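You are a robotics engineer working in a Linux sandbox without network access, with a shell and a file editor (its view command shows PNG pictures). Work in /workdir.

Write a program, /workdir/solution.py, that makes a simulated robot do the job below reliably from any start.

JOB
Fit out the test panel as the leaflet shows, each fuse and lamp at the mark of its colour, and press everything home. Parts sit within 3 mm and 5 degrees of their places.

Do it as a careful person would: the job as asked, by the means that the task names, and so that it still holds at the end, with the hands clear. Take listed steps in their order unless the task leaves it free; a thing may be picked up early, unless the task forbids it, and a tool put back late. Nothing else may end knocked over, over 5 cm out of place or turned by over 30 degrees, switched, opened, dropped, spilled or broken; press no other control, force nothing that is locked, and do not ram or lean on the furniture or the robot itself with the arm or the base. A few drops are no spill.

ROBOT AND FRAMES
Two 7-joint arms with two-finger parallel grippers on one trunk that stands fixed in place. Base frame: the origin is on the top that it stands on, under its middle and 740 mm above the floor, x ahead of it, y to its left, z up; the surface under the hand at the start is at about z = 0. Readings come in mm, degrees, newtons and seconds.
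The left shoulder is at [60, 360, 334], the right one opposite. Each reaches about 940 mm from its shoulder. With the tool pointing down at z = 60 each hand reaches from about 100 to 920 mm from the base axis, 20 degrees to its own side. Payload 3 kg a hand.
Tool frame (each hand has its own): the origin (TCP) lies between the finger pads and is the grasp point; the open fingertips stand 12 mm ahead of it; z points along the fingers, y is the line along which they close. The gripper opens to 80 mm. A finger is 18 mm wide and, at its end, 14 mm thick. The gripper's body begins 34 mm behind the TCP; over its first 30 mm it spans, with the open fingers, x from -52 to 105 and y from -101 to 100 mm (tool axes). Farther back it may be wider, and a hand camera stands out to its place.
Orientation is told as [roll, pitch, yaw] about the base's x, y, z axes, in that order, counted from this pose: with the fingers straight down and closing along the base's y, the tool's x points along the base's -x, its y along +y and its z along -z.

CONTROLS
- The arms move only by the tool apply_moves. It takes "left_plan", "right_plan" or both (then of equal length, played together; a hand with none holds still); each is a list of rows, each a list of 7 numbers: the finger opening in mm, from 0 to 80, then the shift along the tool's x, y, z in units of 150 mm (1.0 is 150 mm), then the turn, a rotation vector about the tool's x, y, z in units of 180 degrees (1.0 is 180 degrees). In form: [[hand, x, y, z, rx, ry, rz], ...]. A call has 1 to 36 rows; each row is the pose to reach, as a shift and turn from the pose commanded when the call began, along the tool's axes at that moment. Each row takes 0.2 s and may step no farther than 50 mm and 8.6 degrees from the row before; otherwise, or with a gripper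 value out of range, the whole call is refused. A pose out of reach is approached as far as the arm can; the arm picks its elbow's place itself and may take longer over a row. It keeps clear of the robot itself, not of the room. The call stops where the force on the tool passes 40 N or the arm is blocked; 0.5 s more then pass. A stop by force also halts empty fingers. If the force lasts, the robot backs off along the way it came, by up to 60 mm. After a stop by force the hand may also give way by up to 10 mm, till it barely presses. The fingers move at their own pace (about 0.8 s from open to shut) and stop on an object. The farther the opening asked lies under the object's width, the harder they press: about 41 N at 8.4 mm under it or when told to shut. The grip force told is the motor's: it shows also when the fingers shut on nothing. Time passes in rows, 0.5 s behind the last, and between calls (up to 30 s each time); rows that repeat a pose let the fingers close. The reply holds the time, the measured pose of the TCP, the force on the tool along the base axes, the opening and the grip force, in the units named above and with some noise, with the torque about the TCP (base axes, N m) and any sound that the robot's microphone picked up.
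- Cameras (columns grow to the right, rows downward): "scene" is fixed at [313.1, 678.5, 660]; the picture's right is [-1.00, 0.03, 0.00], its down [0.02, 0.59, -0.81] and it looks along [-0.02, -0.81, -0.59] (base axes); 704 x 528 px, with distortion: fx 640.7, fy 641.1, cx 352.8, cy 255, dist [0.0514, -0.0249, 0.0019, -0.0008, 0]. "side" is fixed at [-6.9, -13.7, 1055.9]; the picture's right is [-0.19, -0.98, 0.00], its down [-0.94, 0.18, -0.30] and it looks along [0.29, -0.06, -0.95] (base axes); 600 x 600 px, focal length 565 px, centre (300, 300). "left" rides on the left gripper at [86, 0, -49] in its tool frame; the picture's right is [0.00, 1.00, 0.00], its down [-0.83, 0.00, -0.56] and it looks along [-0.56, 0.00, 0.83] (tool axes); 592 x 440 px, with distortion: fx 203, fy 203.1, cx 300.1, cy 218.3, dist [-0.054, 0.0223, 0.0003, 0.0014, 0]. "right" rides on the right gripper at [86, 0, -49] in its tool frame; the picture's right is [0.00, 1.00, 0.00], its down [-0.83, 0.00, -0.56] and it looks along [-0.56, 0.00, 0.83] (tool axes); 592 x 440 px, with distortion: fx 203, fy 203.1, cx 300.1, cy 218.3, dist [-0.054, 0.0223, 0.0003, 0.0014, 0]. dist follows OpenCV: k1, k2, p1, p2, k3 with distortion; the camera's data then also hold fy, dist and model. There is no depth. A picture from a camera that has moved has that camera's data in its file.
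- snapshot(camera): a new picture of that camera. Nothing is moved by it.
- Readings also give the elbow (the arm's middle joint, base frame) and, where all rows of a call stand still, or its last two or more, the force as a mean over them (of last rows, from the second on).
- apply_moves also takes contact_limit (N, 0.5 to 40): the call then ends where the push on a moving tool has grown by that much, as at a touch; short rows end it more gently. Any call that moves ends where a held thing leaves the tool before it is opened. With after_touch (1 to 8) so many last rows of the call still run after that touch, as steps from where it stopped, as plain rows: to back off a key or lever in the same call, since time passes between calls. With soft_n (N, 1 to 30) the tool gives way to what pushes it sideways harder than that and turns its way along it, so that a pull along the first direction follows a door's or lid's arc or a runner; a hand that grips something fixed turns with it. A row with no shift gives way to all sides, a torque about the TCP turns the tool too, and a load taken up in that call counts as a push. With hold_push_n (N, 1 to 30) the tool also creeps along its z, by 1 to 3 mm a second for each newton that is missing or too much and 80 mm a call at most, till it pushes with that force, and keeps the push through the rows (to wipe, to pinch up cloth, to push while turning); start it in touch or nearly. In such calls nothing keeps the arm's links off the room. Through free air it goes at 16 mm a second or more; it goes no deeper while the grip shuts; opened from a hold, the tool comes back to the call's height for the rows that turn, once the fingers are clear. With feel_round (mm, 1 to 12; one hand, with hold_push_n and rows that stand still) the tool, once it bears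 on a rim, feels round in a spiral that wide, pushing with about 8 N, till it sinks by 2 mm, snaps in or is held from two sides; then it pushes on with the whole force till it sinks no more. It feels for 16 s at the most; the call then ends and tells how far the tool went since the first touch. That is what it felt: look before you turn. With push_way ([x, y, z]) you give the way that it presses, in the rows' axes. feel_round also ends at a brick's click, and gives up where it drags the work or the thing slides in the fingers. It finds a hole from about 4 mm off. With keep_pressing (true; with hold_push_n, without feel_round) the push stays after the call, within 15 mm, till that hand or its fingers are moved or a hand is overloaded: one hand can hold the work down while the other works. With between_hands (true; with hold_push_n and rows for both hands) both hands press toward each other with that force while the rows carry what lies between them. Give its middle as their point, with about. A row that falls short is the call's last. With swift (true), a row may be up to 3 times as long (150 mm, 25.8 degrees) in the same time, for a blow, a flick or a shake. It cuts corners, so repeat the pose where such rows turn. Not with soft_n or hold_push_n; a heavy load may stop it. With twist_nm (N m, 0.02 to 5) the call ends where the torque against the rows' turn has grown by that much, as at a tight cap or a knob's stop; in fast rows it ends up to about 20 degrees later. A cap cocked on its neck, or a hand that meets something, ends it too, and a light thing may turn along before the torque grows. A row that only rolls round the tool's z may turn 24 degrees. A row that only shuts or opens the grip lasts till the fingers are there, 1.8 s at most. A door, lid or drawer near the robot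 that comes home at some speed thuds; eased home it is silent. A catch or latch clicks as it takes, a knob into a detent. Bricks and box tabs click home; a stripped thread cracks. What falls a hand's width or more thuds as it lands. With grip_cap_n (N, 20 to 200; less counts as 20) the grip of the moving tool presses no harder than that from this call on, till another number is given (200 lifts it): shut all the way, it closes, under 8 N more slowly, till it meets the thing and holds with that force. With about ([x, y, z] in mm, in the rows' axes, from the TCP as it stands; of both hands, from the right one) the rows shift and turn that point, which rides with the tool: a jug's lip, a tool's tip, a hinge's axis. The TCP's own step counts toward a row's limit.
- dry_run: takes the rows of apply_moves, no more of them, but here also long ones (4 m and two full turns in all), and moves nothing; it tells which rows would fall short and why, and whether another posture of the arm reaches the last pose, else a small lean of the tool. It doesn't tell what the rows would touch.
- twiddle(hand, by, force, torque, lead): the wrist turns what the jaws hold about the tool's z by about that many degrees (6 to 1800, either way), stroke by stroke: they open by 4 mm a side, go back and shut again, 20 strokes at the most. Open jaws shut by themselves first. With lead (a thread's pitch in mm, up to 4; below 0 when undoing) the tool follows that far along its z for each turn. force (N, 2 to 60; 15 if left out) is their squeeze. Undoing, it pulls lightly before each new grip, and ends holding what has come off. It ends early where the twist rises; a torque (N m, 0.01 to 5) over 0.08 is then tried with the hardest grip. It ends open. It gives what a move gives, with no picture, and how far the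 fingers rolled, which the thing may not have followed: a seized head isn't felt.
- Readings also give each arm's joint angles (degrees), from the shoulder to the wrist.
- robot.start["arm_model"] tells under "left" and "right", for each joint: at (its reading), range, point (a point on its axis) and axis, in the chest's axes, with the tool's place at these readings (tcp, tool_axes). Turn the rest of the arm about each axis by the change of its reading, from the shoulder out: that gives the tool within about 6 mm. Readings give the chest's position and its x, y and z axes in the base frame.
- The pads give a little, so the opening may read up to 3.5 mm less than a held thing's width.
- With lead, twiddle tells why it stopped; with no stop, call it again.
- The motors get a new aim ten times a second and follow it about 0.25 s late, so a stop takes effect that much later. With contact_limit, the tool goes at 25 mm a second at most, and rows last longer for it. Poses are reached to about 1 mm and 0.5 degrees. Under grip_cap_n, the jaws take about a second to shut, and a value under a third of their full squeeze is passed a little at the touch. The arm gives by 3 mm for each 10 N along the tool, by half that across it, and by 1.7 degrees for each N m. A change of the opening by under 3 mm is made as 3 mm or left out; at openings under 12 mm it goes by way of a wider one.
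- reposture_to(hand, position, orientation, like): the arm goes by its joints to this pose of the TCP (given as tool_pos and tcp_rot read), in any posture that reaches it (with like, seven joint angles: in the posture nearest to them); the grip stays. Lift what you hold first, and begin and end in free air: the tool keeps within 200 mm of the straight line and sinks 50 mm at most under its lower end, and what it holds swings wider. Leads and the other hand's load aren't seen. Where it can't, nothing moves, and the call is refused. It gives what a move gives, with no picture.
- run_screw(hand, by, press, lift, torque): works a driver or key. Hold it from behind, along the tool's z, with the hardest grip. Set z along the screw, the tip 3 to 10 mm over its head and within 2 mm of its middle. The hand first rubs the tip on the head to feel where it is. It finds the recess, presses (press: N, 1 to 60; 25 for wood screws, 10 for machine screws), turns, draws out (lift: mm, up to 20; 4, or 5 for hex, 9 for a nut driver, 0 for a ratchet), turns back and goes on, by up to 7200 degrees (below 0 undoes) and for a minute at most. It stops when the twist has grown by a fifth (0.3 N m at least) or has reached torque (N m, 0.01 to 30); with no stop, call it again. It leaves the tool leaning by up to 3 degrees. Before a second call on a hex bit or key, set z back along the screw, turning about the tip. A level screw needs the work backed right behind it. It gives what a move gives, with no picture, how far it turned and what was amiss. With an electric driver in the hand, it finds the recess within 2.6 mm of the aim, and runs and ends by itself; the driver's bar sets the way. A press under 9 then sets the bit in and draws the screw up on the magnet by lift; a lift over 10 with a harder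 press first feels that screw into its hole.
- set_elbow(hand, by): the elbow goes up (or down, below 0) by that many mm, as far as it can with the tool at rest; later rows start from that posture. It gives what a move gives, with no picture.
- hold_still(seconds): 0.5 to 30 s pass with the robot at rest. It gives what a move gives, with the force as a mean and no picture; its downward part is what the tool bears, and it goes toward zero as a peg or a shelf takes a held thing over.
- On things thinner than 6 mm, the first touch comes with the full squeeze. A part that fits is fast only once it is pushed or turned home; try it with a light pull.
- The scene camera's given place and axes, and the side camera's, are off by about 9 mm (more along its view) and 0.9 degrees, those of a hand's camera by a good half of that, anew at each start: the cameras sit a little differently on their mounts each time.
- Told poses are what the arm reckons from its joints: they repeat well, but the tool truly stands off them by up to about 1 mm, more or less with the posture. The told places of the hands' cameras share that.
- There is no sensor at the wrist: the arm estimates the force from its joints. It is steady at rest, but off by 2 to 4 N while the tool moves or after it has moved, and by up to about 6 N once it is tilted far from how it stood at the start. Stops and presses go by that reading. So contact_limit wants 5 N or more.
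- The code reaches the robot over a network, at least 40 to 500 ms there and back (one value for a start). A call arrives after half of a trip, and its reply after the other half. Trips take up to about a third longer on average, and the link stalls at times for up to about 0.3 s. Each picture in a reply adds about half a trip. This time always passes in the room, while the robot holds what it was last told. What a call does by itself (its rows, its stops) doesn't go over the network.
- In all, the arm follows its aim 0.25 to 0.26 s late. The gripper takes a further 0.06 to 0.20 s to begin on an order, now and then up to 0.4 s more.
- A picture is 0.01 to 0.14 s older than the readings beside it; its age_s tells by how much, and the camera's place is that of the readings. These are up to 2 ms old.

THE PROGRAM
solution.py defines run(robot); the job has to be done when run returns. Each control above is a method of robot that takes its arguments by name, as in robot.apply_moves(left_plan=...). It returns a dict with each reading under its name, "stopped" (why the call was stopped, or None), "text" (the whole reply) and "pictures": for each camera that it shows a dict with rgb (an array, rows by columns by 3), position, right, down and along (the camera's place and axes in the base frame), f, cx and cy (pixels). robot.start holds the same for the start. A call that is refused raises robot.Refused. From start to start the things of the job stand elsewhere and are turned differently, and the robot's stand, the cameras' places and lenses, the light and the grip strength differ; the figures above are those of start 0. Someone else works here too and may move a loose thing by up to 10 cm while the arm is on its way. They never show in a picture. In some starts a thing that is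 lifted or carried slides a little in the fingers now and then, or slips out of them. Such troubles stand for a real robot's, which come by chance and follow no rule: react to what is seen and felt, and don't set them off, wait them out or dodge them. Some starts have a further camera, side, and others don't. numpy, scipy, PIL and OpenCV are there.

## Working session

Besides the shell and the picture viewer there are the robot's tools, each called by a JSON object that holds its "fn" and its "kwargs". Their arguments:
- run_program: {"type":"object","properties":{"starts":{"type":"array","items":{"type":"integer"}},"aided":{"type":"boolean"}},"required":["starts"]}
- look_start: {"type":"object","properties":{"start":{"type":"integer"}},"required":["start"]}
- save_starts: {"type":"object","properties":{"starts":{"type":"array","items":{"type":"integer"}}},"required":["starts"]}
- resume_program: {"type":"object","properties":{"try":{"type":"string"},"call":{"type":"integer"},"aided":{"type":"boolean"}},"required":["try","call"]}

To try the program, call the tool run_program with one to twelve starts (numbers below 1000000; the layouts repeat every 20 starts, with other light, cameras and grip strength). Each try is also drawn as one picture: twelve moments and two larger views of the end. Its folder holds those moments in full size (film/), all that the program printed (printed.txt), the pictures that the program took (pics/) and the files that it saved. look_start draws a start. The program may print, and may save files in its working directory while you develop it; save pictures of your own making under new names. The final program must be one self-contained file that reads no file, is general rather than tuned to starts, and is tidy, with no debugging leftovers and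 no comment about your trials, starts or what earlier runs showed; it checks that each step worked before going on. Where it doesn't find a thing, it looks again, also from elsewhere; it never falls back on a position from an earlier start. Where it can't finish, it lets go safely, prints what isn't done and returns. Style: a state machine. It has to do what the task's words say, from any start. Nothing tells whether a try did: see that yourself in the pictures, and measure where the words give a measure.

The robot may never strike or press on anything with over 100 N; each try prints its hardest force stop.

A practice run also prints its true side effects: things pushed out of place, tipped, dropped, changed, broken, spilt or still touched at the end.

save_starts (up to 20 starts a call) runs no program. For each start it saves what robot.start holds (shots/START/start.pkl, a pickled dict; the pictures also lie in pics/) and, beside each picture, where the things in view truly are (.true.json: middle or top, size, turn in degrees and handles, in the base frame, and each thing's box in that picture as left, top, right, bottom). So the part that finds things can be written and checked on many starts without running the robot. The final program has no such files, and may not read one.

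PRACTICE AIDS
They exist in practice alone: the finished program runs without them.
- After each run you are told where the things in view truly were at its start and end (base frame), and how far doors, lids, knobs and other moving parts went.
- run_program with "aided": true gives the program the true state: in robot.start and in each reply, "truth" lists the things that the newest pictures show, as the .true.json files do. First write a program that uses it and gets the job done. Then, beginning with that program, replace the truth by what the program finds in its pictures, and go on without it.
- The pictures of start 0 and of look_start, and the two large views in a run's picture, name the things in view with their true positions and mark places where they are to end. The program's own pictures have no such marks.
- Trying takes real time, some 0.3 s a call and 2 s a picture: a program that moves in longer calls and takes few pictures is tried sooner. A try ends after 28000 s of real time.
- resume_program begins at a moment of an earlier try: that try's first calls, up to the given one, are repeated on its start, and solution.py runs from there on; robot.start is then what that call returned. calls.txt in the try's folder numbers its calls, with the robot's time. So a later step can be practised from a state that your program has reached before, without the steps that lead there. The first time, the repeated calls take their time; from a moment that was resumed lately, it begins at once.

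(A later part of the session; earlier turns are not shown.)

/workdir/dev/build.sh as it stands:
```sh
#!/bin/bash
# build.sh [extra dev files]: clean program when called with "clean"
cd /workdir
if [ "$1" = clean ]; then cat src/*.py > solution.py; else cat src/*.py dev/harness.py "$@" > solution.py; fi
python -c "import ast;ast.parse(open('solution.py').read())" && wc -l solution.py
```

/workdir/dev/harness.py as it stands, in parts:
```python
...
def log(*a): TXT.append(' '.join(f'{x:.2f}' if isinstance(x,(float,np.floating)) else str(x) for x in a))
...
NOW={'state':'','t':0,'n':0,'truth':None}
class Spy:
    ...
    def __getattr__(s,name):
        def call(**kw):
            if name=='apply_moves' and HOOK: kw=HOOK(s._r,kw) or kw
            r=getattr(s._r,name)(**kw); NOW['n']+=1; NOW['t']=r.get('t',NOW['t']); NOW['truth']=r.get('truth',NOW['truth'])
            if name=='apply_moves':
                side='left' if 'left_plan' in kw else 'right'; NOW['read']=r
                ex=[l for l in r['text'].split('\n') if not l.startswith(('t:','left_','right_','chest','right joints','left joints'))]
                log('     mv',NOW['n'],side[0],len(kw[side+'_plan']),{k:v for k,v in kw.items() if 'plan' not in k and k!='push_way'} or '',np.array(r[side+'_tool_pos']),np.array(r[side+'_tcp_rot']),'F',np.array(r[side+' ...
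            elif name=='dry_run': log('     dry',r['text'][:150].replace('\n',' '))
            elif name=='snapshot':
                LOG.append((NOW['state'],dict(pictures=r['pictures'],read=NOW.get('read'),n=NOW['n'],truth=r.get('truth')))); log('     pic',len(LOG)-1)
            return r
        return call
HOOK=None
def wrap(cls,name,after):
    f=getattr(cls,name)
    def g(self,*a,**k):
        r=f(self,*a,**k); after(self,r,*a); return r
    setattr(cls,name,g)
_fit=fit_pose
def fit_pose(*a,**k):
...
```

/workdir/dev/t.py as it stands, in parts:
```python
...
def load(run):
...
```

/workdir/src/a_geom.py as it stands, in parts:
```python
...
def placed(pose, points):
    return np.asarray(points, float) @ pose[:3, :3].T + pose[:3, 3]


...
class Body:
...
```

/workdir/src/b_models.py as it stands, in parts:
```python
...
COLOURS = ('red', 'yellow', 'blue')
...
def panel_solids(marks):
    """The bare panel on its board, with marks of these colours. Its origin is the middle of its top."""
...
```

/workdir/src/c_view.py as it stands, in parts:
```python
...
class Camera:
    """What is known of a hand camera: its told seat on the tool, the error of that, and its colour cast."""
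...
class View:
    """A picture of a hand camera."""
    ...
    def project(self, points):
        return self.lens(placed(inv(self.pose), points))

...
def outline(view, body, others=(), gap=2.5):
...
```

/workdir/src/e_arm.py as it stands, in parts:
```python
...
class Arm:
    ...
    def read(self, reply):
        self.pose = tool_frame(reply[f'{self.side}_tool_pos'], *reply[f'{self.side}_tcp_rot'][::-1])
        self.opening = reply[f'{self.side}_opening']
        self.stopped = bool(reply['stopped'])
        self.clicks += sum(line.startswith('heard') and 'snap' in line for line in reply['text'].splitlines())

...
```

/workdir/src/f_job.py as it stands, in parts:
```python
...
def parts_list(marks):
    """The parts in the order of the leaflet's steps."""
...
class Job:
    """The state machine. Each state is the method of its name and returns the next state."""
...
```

View /workdir/runs/011_start1/film.png

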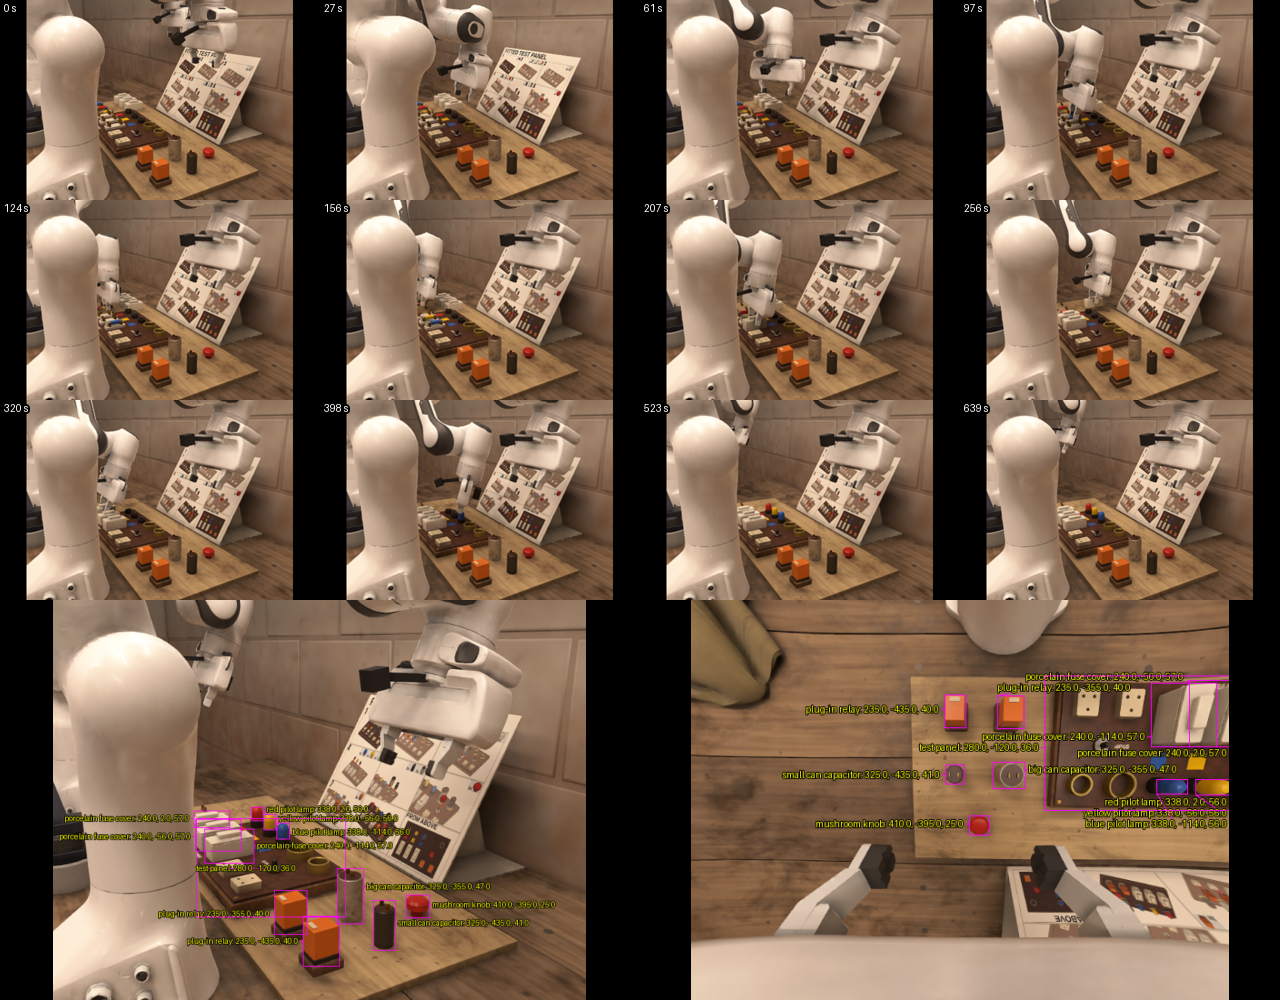

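```bash
cd /workdir && grep -v -E "^     (mv|dry)|cpu" runs/011_start1/log.txt | cut -c1-170 | sed -n '75,330p' | grep -v -E "^## .*(next_part|carry|release|lift)" | awk '/pic/{p=$2; next} {print p": "$0}' | head -190
```

```text
26:    held -0.30 [ -0.3  -0.3 -12.1   0.   -0.7   0.1] None
26: ## yellow fuse align t 127.50 call 75
27:    held -0.08 [ -0.4  -0.5 -12.    0.2  -0.2   0.2] None
27:    panel [ 280.1 -119.7   35.1    0.    -0.     0.2] sup 0.91 seat [239.9 -55.8  48.1]
28:    held -0.22 [ -0.6  -0.5 -11.7  -0.3  -0.1   0.2] None
28:    panel [ 280.1 -119.6   35.    -0.    -0.     0.1] sup 0.93 seat [240.  -55.7  48. ]
28: ## yellow fuse press t 134.30 call 81
29:    held -0.07 [ -0.5  -0.4 -11.7   0.4  -0.7   0.2] None
29:    off_seat [ 0.9 -0.5  0.8] sup 0.19
29: ## yellow fuse verify t 144.10 call 86
30:    panel [ 280.3 -119.6   35.    -0.    -0.     0.2] sup 0.88 seat [240.1 -55.8  48. ]
30:    off_seat [0.2 0.3 0.5] sup 0.93
30: ## red fuse plan t 144.10 call 87
30:    plan (('left', 0, 15, 15), array([280. , 158.5,  30.7,   1.8,  15. ,   0. ]), array([239.8,   2.2,  63. ,   0.2,  15. ,  -0. ]))
30: ## red fuse approach t 144.10 call 88
31:    follow 0.97 [279.3 159.2  15.7   0.   -0.   -0.1] sup 0.78 level True
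31: ## red fuse grasp t 147.20 call 90
32:    follow 0.20 [279.4 159.   15.7  -0.   -0.   -0.2] sup 0.63 level True
32:    off_seat [161.7 -32.3   0.5] sup 0.63
33:    held -0.31 [  0.3  -0.4 -15.2   0.   -1.   -0.3] None
33: ## red fuse align t 160.40 call 98
34:    held -0.12 [  0.   -0.5 -15.   -0.   -0.1  -0. ] None
34:    panel [ 279.9 -119.5   35.1   -0.    -0.     0.1] sup 0.69 seat [239.7   2.4  48.1]
35:    held -0.24 [ -0.2  -0.4 -14.8   0.    0.    0.1] None
35:    panel [ 280.2 -119.7   35.2   -0.    -0.     0.1] sup 0.64 seat [240.    2.2  48.2]
35: ## red fuse press t 164.70 call 102
36:    held 0.21 [  0.3  -0.6 -15.   -0.3  -1.2   0.3] None
36:    off_seat [ 1.  -0.7  1.3] sup 0.18
36: ## red fuse verify t 175.10 call 107
37:    panel [ 280.1 -119.7   35.2   -0.    -0.     0.2] sup 0.85 seat [239.7   2.2  48.2]
37:    off_seat [0.3 0.1 0.5] sup 0.95
37: ## fuse cover plan t 175.10 call 108
37:    plan (('left', 180, 32, 15), array([398.7, 224.6,  42.7,   0. ,  15. ,   0. ]), array([ 240.1, -113.8,   67.2,    0.2,   15. ,   -0. ]))
37: ## fuse cover approach t 175.10 call 109
38:    follow 0.45 [399.2 224.5  10.7  -0.   -0.  180. ] sup 0.88 level True
38: ## fuse cover grasp t 178.40 call 111
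39:    follow 0.13 [ 399.1  224.6   10.7    0.     0.  -179.9] sup 0.48 level True
39:    off_seat [373.9 -24.5   0.1] sup 0.48
40:    held -0.09 [   0.1   -0.4  -32.1   -0.1   -0.1 -179.3] None
40: ## fuse cover align t 192.20 call 119
41:    held -0.31 [  -0.3   -0.1  -31.8   -1.1   -0.  -179.7] None
41:    panel [ 280.1 -119.7   35.2   -0.    -0.     0. ] sup 0.67 seat [ 240.1 -113.7   35.2]
42:    held 0.04 [  0.1  -0.2 -31.8   0.3  -0.4 179.8] None
42:    panel [ 280.1 -119.8   35.1   -0.    -0.    -0. ] sup 0.77 seat [ 240.1 -113.8   35.1]
42: ## fuse cover press t 196.50 call 123
43:    held -0.29 [ -0.1  -0.2 -31.5   1.2  -0.1 179.9] None
43:    off_seat [0.5 0.1 0.8] sup 0.17
43: ## fuse cover verify t 208.10 call 128
44:    panel [ 280.1 -119.6   35.    -0.    -0.     0. ] sup 0.69 seat [ 240.1 -113.6   35. ]
44:    off_seat [0.3 0.5 1.4] sup 0.80
44: ## fuse cover plan t 208.10 call 129
44:    plan (('left', 180, 32, 15), array([399.6, 159.5,  42.7,   0.2,  15. ,   0. ]), array([240.1, -55.6,  67. ,   0. ,  15. ,  -0. ]))
44: ## fuse cover approach t 208.10 call 130
45:    follow 0.35 [399.5 159.2  10.7  -0.   -0.  179.9] sup 0.84 level True
45: ## fuse cover grasp t 212.90 call 133
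46:    follow 0.78 [399.1 159.8  10.7   0.   -0.  180. ] sup 0.50 level True
46:    off_seat [267.8 -24.3   0.1] sup 0.50
47:    held 0.27 [   0.1   -0.5  -31.7    0.1    0.3 -180. ] None
47: ## fuse cover align t 226.60 call 141
48:    held 2.58 [ -0.8  -0.3 -34.2   2.   -0.2 179.8] None
48:    panel [ 279.8 -119.4   35.1   -0.    -0.     0.1] sup 0.51 seat [239.6 -55.5  35.1]
49:    held -0.18 [ -0.1  -0.4 -34.1   1.   -0.3 179.5] None
49:    panel [ 280.2 -119.5   35.    -0.    -0.     0.2] sup 0.82 seat [240.  -55.7  35. ]
49: ## fuse cover press t 231.20 call 145
50:    held -0.33 [  0.1  -0.5 -33.7   0.8  -0.4 179.3] None
50:    off_seat [0.2 0.2 0.6] sup 0.23
50: ## fuse cover verify t 242.70 call 150
51:    panel [ 280.4 -119.5   34.9   -0.    -0.     0.1] sup 0.63 seat [240.3 -55.6  34.9]
51:    off_seat [0.6 1.  0.8] sup 0.77
51: ## fuse cover plan t 242.70 call 151
51:    plan (('left', 180, 32, 15), array([400.5,  94.5,  42.7,  -1.8,  15. ,   0. ]), array([240.2,   2.4,  66.9,   0.1,  15. ,  -0. ]))
51: ## fuse cover approach t 242.70 call 152
52:    follow 1.29 [399.2  94.5  10.7  -0.   -0.  179.8] sup 0.84 level True
52: ## fuse cover grasp t 247.10 call 155
53:    follow 0.45 [399.5  94.8  10.7  -0.   -0.  179.8] sup 0.56 level True
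53:    off_seat [184.2 -24.2   0.3] sup 0.56
54:    held 0.07 [  -1.1   -0.2  -32.4   -0.2    0.1 -179.4] None
54: ## fuse cover align t 260.40 call 163
55:    held -0.05 [  -0.9   -0.3  -32.4   -0.2   -0.5 -179.6] None
55:    panel [ 280.4 -119.5   34.9   -0.    -0.     0.1] sup 0.48 seat [240.2   2.4  34.9]
56:    held -0.22 [ -1.   -0.3 -32.2   0.2  -0.5 179.7] None
56:    panel [ 282.3 -120.5   34.9   -0.    -0.     0.1] sup 0.67 seat [242.    1.4  34.9]
57:    held -0.04 [ -1.   -0.7 -32.1   0.2   0.5 179.7] None
57:    panel [ 282.  -120.6   34.9   -0.    -0.     0.2] sup 0.68 seat [241.6   1.3  34.9]
57: ## fuse cover press t 269.20 call 171
58:    held 2.82 [ -2.2   0.  -34.9   3.1   0.  179.4] None
58:    off_seat [4.  1.1 2. ] sup 0.17
59:    held -0.26 [ -2.5   0.1 -34.6   3.6   0.2 179.6] None
59:    off_seat [3.9 1.4 2.3] sup 0.07
59: ## fuse cover verify t 284.60 call 178
60:    panel [ 282.  -120.6   34.9   -0.    -0.     0.2] sup 0.43 seat [241.6   1.3  34.9]
60:    off_seat [0.5 2.1 3.4] sup 0.36
60: ## fuse cover plan t 284.60 call 179
60:    plan (('left', 90, 18, 10), array([242.3,   1.7,  55. , -88.6,  10. ,   3.4]), array([241.6,   1.3,  52.9,  90.2,  10. ,  -0. ]))
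60: ## fuse cover approach t 284.60 call 180
61:    follow 4.17 [ 241.5    1.7   40.5  -11.    -3.6 -177.8] sup 0.58 level False
61: ## fuse cover plan t 290.60 call 183
61:    plan (('left', 180, 32, 25), array([245.4,   3.1,  72.3,   0.6,  32.1,  -2.6]), array([241.6,   1.3,  66.9,   0.2,  25. ,  -0. ]))
61: ## fuse cover approach t 290.60 call 184
62:    follow 0.58 [ 241.7    2.8   40.2  -10.4    2.4 -178.4] sup 0.88 level False
62: ## fuse cover grasp t 296.80 call 187
63:    follow 0.68 [ 241.6    3.1   40.8  -11.5    2.  -178.4] sup 0.80 level False
63:    off_seat [3.1 5.7 7.5] sup 0.80
64:    held -0.04 [ -5.1   0.8 -31.2  11.6  -2.5 178.3] None
64: ## fuse cover align t 308.40 call 195
65:    held 0.22 [ -1.   -0.4 -31.8  -0.    0.1 179.3] None
65:    panel [ 282.  -121.    34.9   -0.    -0.     0.2] sup 0.64 seat [241.7   0.9  34.9]
66:    held -0.22 [ -1.   -0.2 -31.6   0.3  -0.2 179.3] None
66:    panel [ 282.4 -120.7   34.9   -0.    -0.     0.3] sup 0.56 seat [241.7   1.   34.9]
66: ## fuse cover press t 313.10 call 199
67:    held 0.40 [ -1.2  -0.1 -32.    1.5  -0.9 179.2] None
67:    off_seat [ 1.4 10.   1.1] sup 0.15
68:    held -0.42 [ -0.8   0.3 -31.5   1.   -1.9 179.2] None
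68:    off_seat [ 3.3 10.1  3.1] sup 0.16
69:    held 0.16 [ -0.8  -0.2 -31.7   1.2  -0.8 179.6] None
69:    off_seat [1.8 0.2 0.9] sup 0.16
69: ## fuse cover verify t 356.50 call 212
70:    panel [ 282.4 -120.7   34.9   -0.    -0.     0.3] sup 0.44 seat [241.7   1.   34.9]
70:    off_seat [1.  0.4 3.9] sup 0.63
70: ## blue lamp plan t 356.50 call 213
70:    plan (('left', -30, 31, 15), array([204.9, 159.3,  41.7, -30.2,  15. ,   0. ]), array([ 340.4, -114.4,   66.9,  -29.7,   15. ,   -0. ]))
70: ## blue lamp approach t 356.50 call 214
71:    follow 0.59 [204.8 159.9  10.7   0.   -0.   -3.8] sup 0.83 level True
71: ## blue lamp grasp t 362.10 call 217
72:    follow 0.57 [204.9 159.3  10.7   0.   -0.   -4.4] sup 0.79 level True
72:    off_seat [305.4 -25.2   0. ] sup 0.79
73:    held -1.29 [ -0.4  -0.4 -30.1  -0.1  -0.   29.2] None
73: ## blue lamp align t 376.10 call 225
74:    held -0.16 [ -0.9  -0.3 -29.9   0.2   0.4  29.2] None
74:    panel [ 280.  -120.4   34.9   -0.    -0.     0.2] sup 0.92 seat [ 338.  -114.2   35.9]
75:    held -0.20 [ -0.6  -0.3 -29.7  -0.2  -0.7  29.2] None
75:    panel [ 279.8 -120.2   34.8   -0.    -0.     0.2] sup 0.87 seat [ 337.8 -114.    35.8]
75: ## blue lamp press t 385.20 call 232
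76:    held -0.41 [ -1.   -0.6 -29.3  -0.3  -0.1  29.3] None
76:    off_seat [0.4 0.2 0.3] sup 0.23
76: ## blue lamp verify t 395.40 call 237
77:    panel [ 280.  -120.4   34.8   -0.    -0.     0.1] sup 0.85 seat [ 338.  -114.3   35.8]
77:    off_seat [0.6 1.5 2.4] sup 0.95
77: ## yellow lamp plan t 395.40 call 238
77:    plan (('left', -15, 31, 30), array([205. , 223.9,  41.7,  -9.4,  30. ,   0. ]), array([337.8, -56.3,  66.8, -14.9,  30. ,  -0. ]))
77: ## yellow lamp approach t 395.40 call 239
78:    follow 0.88 [204.5 224.7  10.7   0.    0.    5.3] sup 0.90 level True
78: ## yellow lamp grasp t 402.10 call 242
79:    follow None [204.5 224.7  10.7   0.    0.    5.3] sup 0.53 level True
79: ## yellow lamp plan t 410.00 call 246
79:    plan (('left', -15, 31, 30), array([204.5, 224.7,  41.7,  -9.7,  30. ,   0. ]), array([337.8, -56.3,  66.8, -14.9,  30. ,  -0. ]))
79: ## yellow lamp approach t 410.00 call 247
80:    follow 0.37 [204.9 224.8  10.7   0.    0.    3.9] sup 0.90 level True
80: ## yellow lamp grasp t 413.10 call 249
81:    follow None [204.9 224.8  10.7   0.    0.    3.9] sup 0.47 level True
81: ## yellow lamp plan t 419.40 call 253
81:    plan (('left', -15, 31, 30), array([204.9, 224.8,  41.7, -11.1,  30. ,   0. ]), array([337.8, -56.3,  66.8, -14.9,  30. ,  -0. ]))
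81: ## yellow lamp approach t 419.40 call 254
82:    follow 0.33 [204.5 224.8  10.7   0.    0.    4.1] sup 0.65 level True
82: ## yellow lamp grasp t 422.60 call 256
83:    follow 0.57 [204.9 224.4  10.7   0.    0.    2.4] sup 0.64 level True
83:    off_seat [310.5 -25.    0. ] sup 0.64
84:    held -0.18 [ -0.1  -0.4 -30.8  -0.2   0.3  13.3] None
84: ## yellow lamp align t 435.20 call 264
85:    held 0.12 [ -0.2  -0.5 -30.9  -0.2   0.1  13.3] None
85:    panel [ 280.1 -120.6   34.9   -0.    -0.     0.1] sup 0.86 seat [338.  -56.4  35.9]
86:    held -2.05 [ -1.2   0.1 -28.9   0.4   1.   13. ] None
86:    panel [ 280.2 -120.3   34.9   -0.    -0.     0.2] sup 0.92 seat [338.  -56.1  35.9]
86: ## yellow lamp press t 442.80 call 270
87:    held -0.50 [ -0.9  -0.  -28.4  -0.1   0.3  13.2] None
87:    off_seat [0.7 1.4 0.3] sup 0.46
```

```bash
cd /workdir && grep -v -E "^     (mv|dry)|cpu" runs/011_start1/log.txt | cut -c1-170 | sed -n '330,420p' | grep -v -E "^## .*(next_part|carry|release|lift)" | awk '/pic/{p=$2; next} {print p": "$0}' | head -30; cat dev/t.py
cat > dev/show.py <<'EOF'
import sys,pickle,cv2,numpy as np
run=sys.argv[1]; L=pickle.load(open(f'runs/{run}/log.pkl','rb'))
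ims=[]
for i in map(int,sys.argv[2:]):
    p=list(L[i][1]['pictures'].values())[0]; im=p['rgb'][:,:,::-1].copy()
    cv2.putText(im,f'{i} {L[i][0]}',(5,430),0,0.5,(0,0,255),1); ims.append(im)
while len(ims)%2: ims.append(ims[0]*0)
cv2.imwrite('pics/a.png',np.vstack([np.hstack(ims[i:i+2]) for i in range(0,len(ims),2)]))
EOF
python dev/show.py 011_start1 55 56 79 99
```

```text
:    off_seat [0.7 1.4 0.3] sup 0.46
: ## yellow lamp verify t 452.00 call 275
88:    panel [ 280.  -120.5   34.9   -0.    -0.     0.2] sup 0.88 seat [337.8 -56.4  35.9]
88:    off_seat [0.3 1.3 2.5] sup 1.00
88: ## red lamp plan t 452.00 call 276
88:    plan (('left', -30, 31, 15), array([205.3,  95. ,  41.7, -28.5,  15. ,   0. ]), array([337.7,   1.6,  66.9, -29.8,  15. ,  -0. ]))
88: ## red lamp approach t 452.00 call 277
89:    follow 0.79 [204.6  94.7  10.7  -0.   -0.   -4.2] sup 0.79 level True
89: ## red lamp grasp t 457.40 call 280
90:    follow 0.69 [205.2  94.5  10.7  -0.   -0.   -4.4] sup 0.72 level True
90:    off_seat [161.8 -25.2   0. ] sup 0.72
91:    held 1.28 [ -0.2  -0.2 -32.5  -0.2  -0.7  29.7] None
91: ## red lamp align t 471.00 call 288
92:    held 0.00 [ -1.5  -0.4 -32.5   0.3   0.9  29.6] None
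92:    panel [ 280.1 -120.5   34.9   -0.    -0.     0.1] sup 0.75 seat [337.9   1.6  35.9]
93:    held -0.15 [ -0.8  -0.3 -32.4   0.   -0.7  29.6] None
93:    panel [ 280.4 -120.4   34.9   -0.    -0.     0.2] sup 0.71 seat [338.    1.7  35.9]
93: ## red lamp press t 477.60 call 293
94:    held -0.56 [ -1.7  -0.8 -31.8  -0.2   0.5  29.8] None
94:    off_seat [ 0.3 -0.4  0.5] sup 0.12
94: ## red lamp verify t 487.50 call 298
95:    panel [ 280.3 -120.6   34.8   -0.    -0.     0.1] sup 0.72 seat [338.    1.5  35.8]
95:    off_seat [0.6 1.3 2.9] sup 0.96
95: ## small capacitor plan t 487.50 call 299
95:    plan (('right', -15, 37.6, 15), array([ 325.9, -435.5,   48.3,  -13.7,   15. ,   -0. ]), array([ 338.5, -242.5,   72.4,  -14.9,   15. ,   -0. ]))
95: ## small capacitor approach t 494.80 call 302
96:    follow None [ 325.9 -435.5   10.7    0.     0.     1.3] sup 0.67 level True
96: ## small capacitor plan t 496.60 call 304
96: ## small capacitor search t 496.60 call 304
102:    found small capacitor [ 325.9 -436.3   10.6   -0.5    0.2    3.4] True
import pickle,glob,sys,time
exec(''.join(open(f).read() for f in sorted(glob.glob('/workdir/src/*.py'))))
np.set_printoptions(precision=2,suppress=True,linewidth=170)
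def load(run):
    L=pickle.load(open(f'/workdir/runs/{run}/log.pkl','rb'))
    st=L[0][1] if L[0][0]=='start' else pickle.load(open('/workdir/shots/%d/start.pkl'%(int(run.split('start')[1])),'rb'))
    cams={s:Camera(inv(tool_frame(st[s+'_tool_pos'],*st[s+'_tcp_rot'][::-1]))@camera_frame(st['pictures'][s]),np.eye(4),np.ones(3)) for s in('left','right')}
    V=[]
    for t,r in L:
        if t=='start': continue
        if not r.get('pictures'): continue
        s,p=list(r['pictures'].items())[0]
        if s in cams:
            r.setdefault('read',{s+'_opening':80});v=View(p,cams[s],r['read'][s+'_opening']);v.tag=t;v.side=s;v.raw=p['rgb'];v.read=r['read'];V.append(v)
    return cams,V
def draw(v,bodies,others=(),size=400,pad=10,centre=None,r=None,gap=1.5):
    u=[v.project(placed(b.pose,outline(v,b,others,gap).points)) for b in bodies];u=np.vstack(u)
    c=(u.min(0)+u.max(0))/2 if centre is None else np.array(centre);r=r or np.ptp(u,axis=0).max()/2+pad;sc=size/(2*r)
    A=np.array([[-sc,0,size/2+sc*c[0]],[0,-sc,size/2+sc*c[1]]])
    im=cv2.warpAffine(v.raw[...,::-1].copy(),A,(size,size),flags=cv2.INTER_CUBIC)
    for q in u@A[:,:2].T+A[:,2]: cv2.rectangle(im,(int(q[0]),int(q[1])),(int(q[0])+1,int(q[1])+1),(0,255,0),-1)
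    return im
def sheet(ims,n=4,f='/workdir/pics/a.png'):
    ims=list(ims);ims+=[ims[0]*0]*(-len(ims)%n)
    cv2.imwrite(f,np.vstack([np.hstack(ims[i:i+n]) for i in range(0,len(ims),n)]))
def six(T): return np.r_[T[:3,3],Rotation.from_matrix(T[:3,:3]).as_rotvec(degrees=True)]
def calib(cam,views,panel):
    for reaches in((9,6,4),(3,2,1.5,1.5)):
        tr=[(v,outline(v,panel,gap=4)) for v in views]
        def to(x,v): return inv(v.told@cam.error@nudged(np.eye(4),x[:6],0*x[:3]))@nudged(panel.pose,x[6:],panel.pose[:3,3])
        x,sup=fit_edges(tr,to,[5,5,5,1,1,1,8,8,1,.2,.2,2],reaches)
        cam.error=cam.error@nudged(np.eye(4),x[:6],0*x[:3]);panel.pose=nudged(panel.pose,x[6:],panel.pose[:3,3])
    return sup
```

View /workdir/pics/a.png

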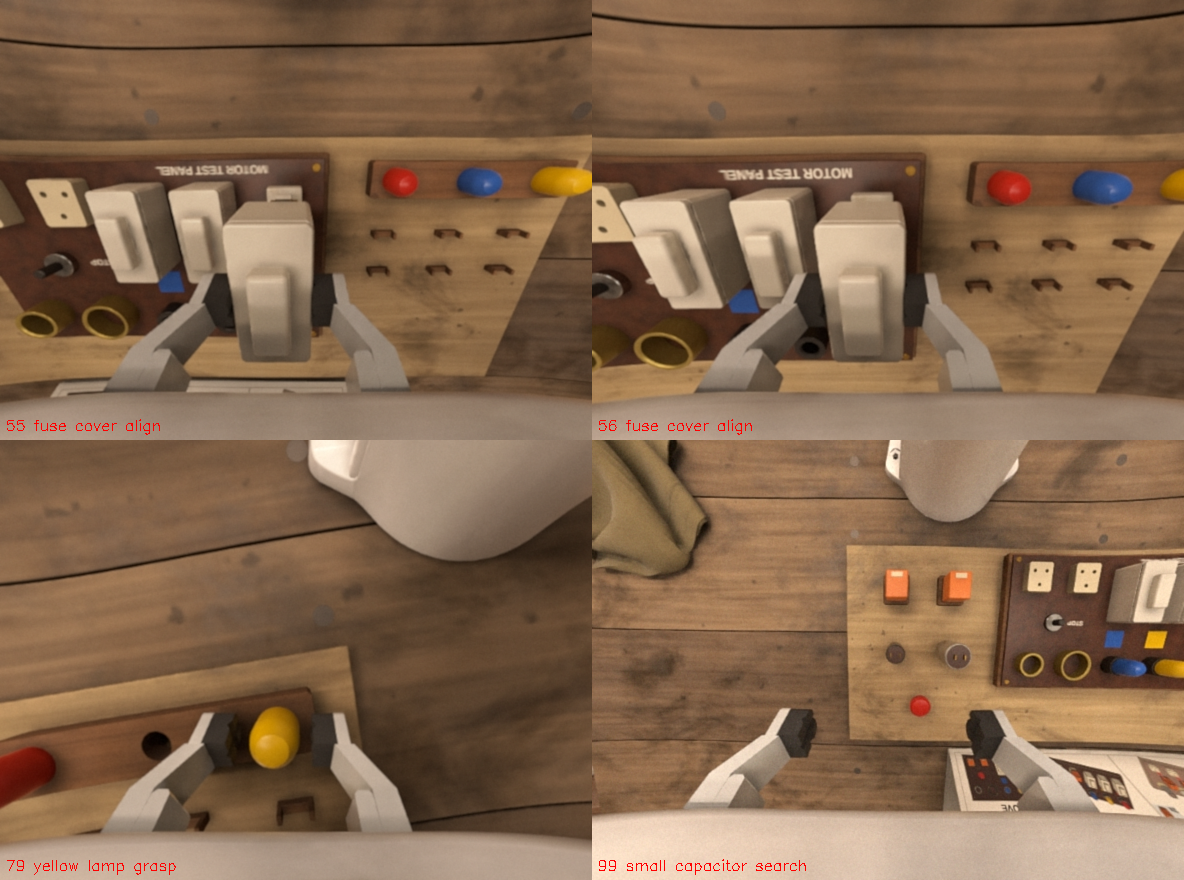

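```bash
cd /workdir && python - <<'EOF'
s=open('dev/harness.py').read()
s=s.replace("n=NOW['n'],truth=r.get('truth'))))","n=NOW['n'],truth=r.get('truth'),job=snap(NOW.get('job')))))")
s=s.replace("HOOK=None\n","""HOOK=None
def snap(j):
    if j is None or j.panel is None: return None
    return dict(panel=j.panel.pose,marks=[q.colour for q in j.panel.solids if q.colour in COLOURS and q.traced],held=j.held,side=j.arm.side,
      parts=[(p.body and p.body.pose,p.level,p.home) for p in j.parts],part=j.parts.index(j.part) if j.part else None,
      cams={a.side:(a.camera.seat,a.camera.error,a.camera.white) for a in j.arms},opening=j.arm.opening)
""")
open('dev/harness.py','w').write(s)
EOF
cat > dev/r.py <<'EOF'
import pickle,glob,sys,time,types
exec(''.join(open(f).read() for f in sorted(glob.glob('/workdir/src/*.py'))))
np.set_printoptions(precision=2,suppress=True,linewidth=170)
_L={}
def logof(run):
    if run not in _L: _L[run]=pickle.load(open(glob.glob(f'/workdir/runs/{run}*/log.pkl')[0] if '_' not in run else f'/workdir/runs/{run}/log.pkl','rb'))
    return _L[run]
def restore(run,i):
    tag,r=logof(run)[i]; s=r['job']; j=Job.__new__(Job)
    side,p=list(r['pictures'].items())[0]
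    j.panel=Body(panel_solids(s['marks']),s['panel']); j.parts=parts_list(s['marks']); j.holders=[]
    for q,(pose,level,home) in zip(j.parts,s['parts']): q.body=None if pose is None else Body(q.kind.solids,pose); q.level=level; q.home=home
    j.part=None if s['part'] is None else j.parts[s['part']]; j.held=s['held']
    j.arm=types.SimpleNamespace(opening=s['opening'],side=side)
    v=View(p,Camera(*s['cams'][side]),s['opening']); v.raw=p['rgb']; v.tag=tag; v.i=i; v.truth=r.get('truth')
    return j,v
def tags(run,*words): return [i for i,(t,r) in enumerate(logof(run)) if all(w in t for w in words) and r.get('job')]
def draw(v,bodies,others=(),size=400,pad=10,centre=None,r=None,gap=2.5,text=''):
    u=[v.project(placed(b.pose,outline(v,b,others,gap).points)) for b in bodies];u=np.vstack(u)
    c=(u.min(0)+u.max(0))/2 if centre is None else np.array(centre);r=r or np.ptp(u,axis=0).max()/2+pad;sc=size/(2*r)
    A=np.array([[-sc,0,size/2+sc*c[0]],[0,-sc,size/2+sc*c[1]]])
    im=cv2.warpAffine(v.raw[...,::-1].copy(),A,(size,size),flags=cv2.INTER_CUBIC)
    for q in u@A[:,:2].T+A[:,2]: cv2.rectangle(im,(int(q[0]),int(q[1])),(int(q[0])+1,int(q[1])+1),(0,255,0),-1)
    cv2.putText(im,f'{v.i} {text}',(3,12),0,0.45,(255,255,255),1)
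    return im
def sheet(ims,n=4,f='/workdir/pics/a.png'):
    ims=list(ims);ims+=[ims[0]*0]*(-len(ims)%n)
    cv2.imwrite(f,np.vstack([np.hstack(ims[i:i+n]) for i in range(0,len(ims),n)]))
def six(T): return np.r_[T[:3,3],Rotation.from_matrix(T[:3,:3]).as_rotvec(degrees=True)]
EOF
# data-collection variant: tolerant follow
cat > dev/x1.py <<'EOF'
_f=Job.follow
def _follow(s,v):
    r=_f(s,v)
    return 0.0 if r is None else r
Job.follow=_follow
EOF
dev/build.sh dev/x1.py
```

```text
1307 solution.py
```

{"fn": "run_program", "kwargs": {"starts": [1,7,8,9]}}

```text
start 1: the program ran to its end; ended at 631 s after 405 calls; force stops 1, the hardest at 48 N; side effects: none; picture: runs/012_start1/film.png
truly, at the start (base frame, mm): big can capacitor middle [325.0, -355.0, 47.0], turned -90.0 degrees; small can capacitor middle [325.0, -435.0, 41.0], turned -90.0 degrees; red fuse middle [280.0, 159.0, 24.0], turned -90.0 degrees; yellow fuse middle [280.0, 94.0, 24.0], turned -90.0 degrees; blue fuse middle [280.0, 224.0, 24.0], turned -90.0 degrees; porcelain fuse cover middle [400.0, 225.0, 33.0], turned -90.0 degrees; porcelain fuse cover middle [400.0, 160.0, 33.0], turned -90.0 degrees; porcelain fuse cover middle [400.0, 95.0, 33.0], turned -90.0 degrees; red pilot lamp middle [205.0, 95.0, 31.0], turned -90.0 degrees; yellow pilot lamp middle [205.0, 225.0, 31.0], turned -90.0 degrees; blue pilot lamp middle [205.0, 160.0, 31.0], turned -90.0 degrees; mushroom knob middle [410.0, -395.0, 25.0], turned -90.0 degrees; plug-in relay middle [235.0, -355.0, 40.0], turned -90.0 degrees; plug-in relay middle [235.0, -435.0, 40.0], turned -90.0 degrees; test panel leaflet middle [595.0, -129.0, 133.0], turned -90.0 degrees; panel parts board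 middle [325.0, -120.0, 13.0], turned -90.0 degrees
truly, at the end (base frame, mm): big can capacitor middle [339.0, -178.0, 71.0], turned -31.0 degrees; small can capacitor middle [339.0, -242.0, 65.0], turned -87.0 degrees; red fuse middle [241.0, 2.0, 56.0], turned -90.0 degrees; yellow fuse middle [241.0, -56.0, 56.0], turned -90.0 degrees; blue fuse middle [241.0, -114.0, 56.0], turned -90.0 degrees; porcelain fuse cover middle [241.0, 2.0, 57.0], turned -90.0 degrees; porcelain fuse cover middle [241.0, -114.0, 57.0], turned -89.0 degrees; porcelain fuse cover middle [241.0, -56.0, 57.0], turned -89.0 degrees; red pilot lamp middle [339.0, 2.0, 56.0], turned -93.0 degrees; yellow pilot lamp middle [339.0, -56.0, 56.0], turned -76.0 degrees; blue pilot lamp middle [339.0, -114.0, 56.0], turned -116.0 degrees; mushroom knob middle [278.0, -209.0, 60.0], turned -88.0 degrees; plug-in relay middle [219.0, -241.0, 65.0], turned -90.0 degrees; plug-in relay middle [219.0, -178.0, 65.0], turned -90.0 degrees; towel middle [123.0, 600.0, 20.0], its own corners [[53.0, 642.0, 1.0], [11.0, 548.0, 16.0], [268.0, 559.0, 1.0], [219.0, 688.0, 1.0]], 28% lying open; test panel middle [281.0, -120.0, 36.0], turned -90.0 degrees
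A call was refused: 31 is not a number from 1 to 30
Not done: relay
big capacitor : plan appr plan appr gras lift carr alig pres rele veri
knob : plan appr plan appr gras lift carr alig pres rele veri
relay : plan appr gras lift carr alig pres fini

start 7: the program ran to its end; ended at 847 s after 713 calls; force stops 0; side effects: none; picture: runs/012_start7/film.png
truly, at the start (base frame, mm): big can capacitor middle [325.0, -355.0, 47.0], turned -90.0 degrees; small can capacitor middle [325.0, -435.0, 41.0], turned -90.0 degrees; red fuse middle [280.0, 159.0, 24.0], turned -90.0 degrees; yellow fuse middle [280.0, 94.0, 24.0], turned -90.0 degrees; blue fuse middle [280.0, 224.0, 24.0], turned -90.0 degrees; porcelain fuse cover middle [400.0, 225.0, 33.0], turned -90.0 degrees; porcelain fuse cover middle [400.0, 160.0, 33.0], turned -90.0 degrees; porcelain fuse cover middle [400.0, 95.0, 33.0], turned -90.0 degrees; red pilot lamp middle [205.0, 95.0, 31.0], turned -90.0 degrees; yellow pilot lamp middle [205.0, 225.0, 31.0], turned -90.0 degrees; blue pilot lamp middle [205.0, 160.0, 31.0], turned -90.0 degrees; mushroom knob middle [410.0, -395.0, 25.0], turned -90.0 degrees; plug-in relay middle [235.0, -355.0, 40.0], turned -90.0 degrees; plug-in relay middle [235.0, -435.0, 40.0], turned -90.0 degrees; test panel leaflet middle [595.0, -120.0, 133.0], turned -90.0 degrees; panel parts board middle [325.0, -120.0, 13.0], turned -90.0 degrees
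truly, at the end (base frame, mm): big can capacitor middle [325.0, -356.0, 47.0], turned -90.0 degrees; small can capacitor middle [325.0, -436.0, 41.0], turned -90.0 degrees; red fuse middle [245.0, 3.0, 56.0], turned -90.0 degrees; yellow fuse middle [245.0, -55.0, 56.0], turned -90.0 degrees; blue fuse middle [246.0, -113.0, 56.0], turned -90.0 degrees; porcelain fuse cover middle [245.0, -113.0, 57.0], turned -90.0 degrees; porcelain fuse cover middle [244.0, -55.0, 57.0], turned -89.0 degrees; porcelain fuse cover middle [244.0, 3.0, 57.0], turned -90.0 degrees; red pilot lamp middle [205.0, 94.0, 31.0], turned -90.0 degrees; yellow pilot lamp middle [342.0, -54.0, 56.0], turned -74.0 degrees; blue pilot lamp middle [343.0, -112.0, 56.0], turned -115.0 degrees; mushroom knob middle [410.0, -396.0, 25.0], turned -90.0 degrees; plug-in relay middle [235.0, -356.0, 40.0], turned -90.0 degrees; plug-in relay middle [235.0, -436.0, 40.0], turned -90.0 degrees; towel middle [123.0, 600.0, 20.0], its own corners [[53.0, 642.0, 1.0], [11.0, 548.0, 16.0], [268.0, 559.0, 1.0], [219.0, 688.0, 1.0]], 28% lying open; test panel middle [285.0, -118.0, 36.0], turned -90.0 degrees
Not done: yellow lamp, red lamp, small capacitor, big capacitor, knob, relay, relay
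blue lamp : plan appr plan appr plan appr gras lift carr alig pres rele veri
yellow lamp : plan appr gras lift carr alig pres alig pres alig pres rele veri plan appr plan appr gras lift carr alig pres rele veri plan appr gras lift carr alig pres alig pres rele veri plan appr plan appr gras lift carr alig pres rele veri plan appr gras lift carr alig pres rele veri plan appr gras lift carr

start 8: the program ran to its end; ended at 517 s after 394 calls; force stops 0; side effects: none; picture: runs/012_start8/film.png
truly, at the start (base frame, mm): big can capacitor middle [325.0, -355.0, 47.0], turned -90.0 degrees; small can capacitor middle [325.0, -435.0, 41.0], turned -90.0 degrees; red fuse middle [280.0, 159.0, 24.0], turned -90.0 degrees; yellow fuse middle [280.0, 94.0, 24.0], turned -90.0 degrees; blue fuse middle [280.0, 224.0, 24.0], turned -90.0 degrees; porcelain fuse cover middle [400.0, 225.0, 33.0], turned -90.0 degrees; porcelain fuse cover middle [400.0, 160.0, 33.0], turned -90.0 degrees; porcelain fuse cover middle [400.0, 95.0, 33.0], turned -90.0 degrees; red pilot lamp middle [205.0, 95.0, 31.0], turned -90.0 degrees; yellow pilot lamp middle [205.0, 225.0, 31.0], turned -90.0 degrees; blue pilot lamp middle [205.0, 160.0, 31.0], turned -90.0 degrees; mushroom knob middle [410.0, -395.0, 25.0], turned -90.0 degrees; plug-in relay middle [235.0, -355.0, 40.0], turned -90.0 degrees; plug-in relay middle [235.0, -435.0, 40.0], turned -90.0 degrees; test panel leaflet middle [595.0, -120.0, 133.0], turned -90.0 degrees
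truly, at the end (base frame, mm): big can capacitor middle [339.0, -178.0, 71.0], turned -86.0 degrees; small can capacitor middle [338.0, -242.0, 65.0], turned -93.0 degrees; red fuse middle [241.0, 2.0, 56.0], turned -90.0 degrees; yellow fuse middle [241.0, -56.0, 56.0], turned -90.0 degrees; blue fuse middle [241.0, -114.0, 56.0], turned -90.0 degrees; porcelain fuse cover middle [240.0, -56.0, 57.0], turned -90.0 degrees; porcelain fuse cover middle [240.0, -114.0, 57.0], turned -90.0 degrees; porcelain fuse cover middle [240.0, 2.0, 57.0], turned -90.0 degrees; red pilot lamp middle [338.0, 2.0, 56.0], turned -90.0 degrees; yellow pilot lamp middle [338.0, -56.0, 56.0], turned -94.0 degrees; blue pilot lamp middle [338.0, -114.0, 56.0], turned -70.0 degrees; mushroom knob middle [278.0, -210.0, 59.0], turned -72.0 degrees; plug-in relay middle [218.0, -242.0, 65.0], turned -90.0 degrees; plug-in relay middle [219.0, -178.0, 65.0], turned -90.0 degrees; towel middle [123.0, 600.0, 20.0], its own corners [[53.0, 642.0, 1.0], [11.0, 548.0, 16.0], [268.0, 559.0, 1.0], [219.0, 688.0, 1.0]], 28% lying open; test panel middle [280.0, -120.0, 36.0], turned -90.0 degrees
All parts are fitted and pressed home.
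small capacitor : plan appr gras lift carr alig pres rele veri plan appr gras pres rele veri

start 9: the program ran to its end; ended at 736 s after 475 calls; force stops 0; side effects: none; picture: runs/012_start9/film.png
truly, at the start (base frame, mm): big can capacitor middle [325.0, -355.0, 47.0], turned -90.0 degrees; small can capacitor middle [325.0, -435.0, 41.0], turned -90.0 degrees; red fuse middle [280.0, 159.0, 24.0], turned -90.0 degrees; yellow fuse middle [280.0, 94.0, 24.0], turned -90.0 degrees; blue fuse middle [280.0, 224.0, 24.0], turned -90.0 degrees; porcelain fuse cover middle [400.0, 225.0, 33.0], turned -90.0 degrees; porcelain fuse cover middle [400.0, 160.0, 33.0], turned -90.0 degrees; porcelain fuse cover middle [400.0, 95.0, 33.0], turned -90.0 degrees; red pilot lamp middle [205.0, 95.0, 31.0], turned -90.0 degrees; yellow pilot lamp middle [205.0, 225.0, 31.0], turned -90.0 degrees; blue pilot lamp middle [205.0, 160.0, 31.0], turned -90.0 degrees; mushroom knob middle [410.0, -395.0, 25.0], turned -90.0 degrees; plug-in relay middle [235.0, -355.0, 40.0], turned -90.0 degrees; plug-in relay middle [235.0, -435.0, 40.0], turned -90.0 degrees; test panel leaflet middle [595.0, -120.0, 133.0], turned -90.0 degrees; test panel middle [280.0, -120.0, 36.0], turned -90.0 degrees
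truly, at the end (base frame, mm): big can capacitor middle [338.0, -177.0, 71.0], turned -49.0 degrees; small can capacitor middle [338.0, -241.0, 65.0], turned -95.0 degrees; red fuse middle [240.0, 3.0, 56.0], turned -90.0 degrees; yellow fuse middle [240.0, -55.0, 56.0], turned -90.0 degrees; blue fuse middle [240.0, -113.0, 56.0], turned -90.0 degrees; porcelain fuse cover middle [239.0, -55.0, 57.0], turned -90.0 degrees; porcelain fuse cover middle [239.0, -113.0, 57.0], turned -90.0 degrees; porcelain fuse cover middle [239.0, 3.0, 57.0], turned -90.0 degrees; red pilot lamp middle [337.0, 3.0, 56.0], turned -87.0 degrees; yellow pilot lamp middle [337.0, -55.0, 56.0], turned -100.0 degrees; blue pilot lamp middle [337.0, -113.0, 56.0], turned -90.0 degrees; mushroom knob middle [278.0, -209.0, 59.0], turned -67.0 degrees; plug-in relay middle [218.0, -177.0, 65.0], turned -90.0 degrees; plug-in relay middle [237.0, -486.0, 26.0], turned 126.0 degrees; towel middle [123.0, 600.0, 20.0], its own corners [[53.0, 642.0, 1.0], [11.0, 548.0, 16.0], [268.0, 559.0, 1.0], [219.0, 688.0, 1.0]], 28% lying open; test panel middle [279.0, -119.0, 36.0], turned -90.0 degrees
No way was found to take the relay.
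Not done: relay
fuse cover : plan appr gras lift carr alig pres alig pres rele veri
fuse cover : plan appr gras lift carr alig pres alig pres alig pres rele veri
small capacitor : plan appr gras lift carr alig pres alig pres alig pres rele veri plan appr gras pres rele veri
relay : plan appr gras lift drop plan sear plan fini
```

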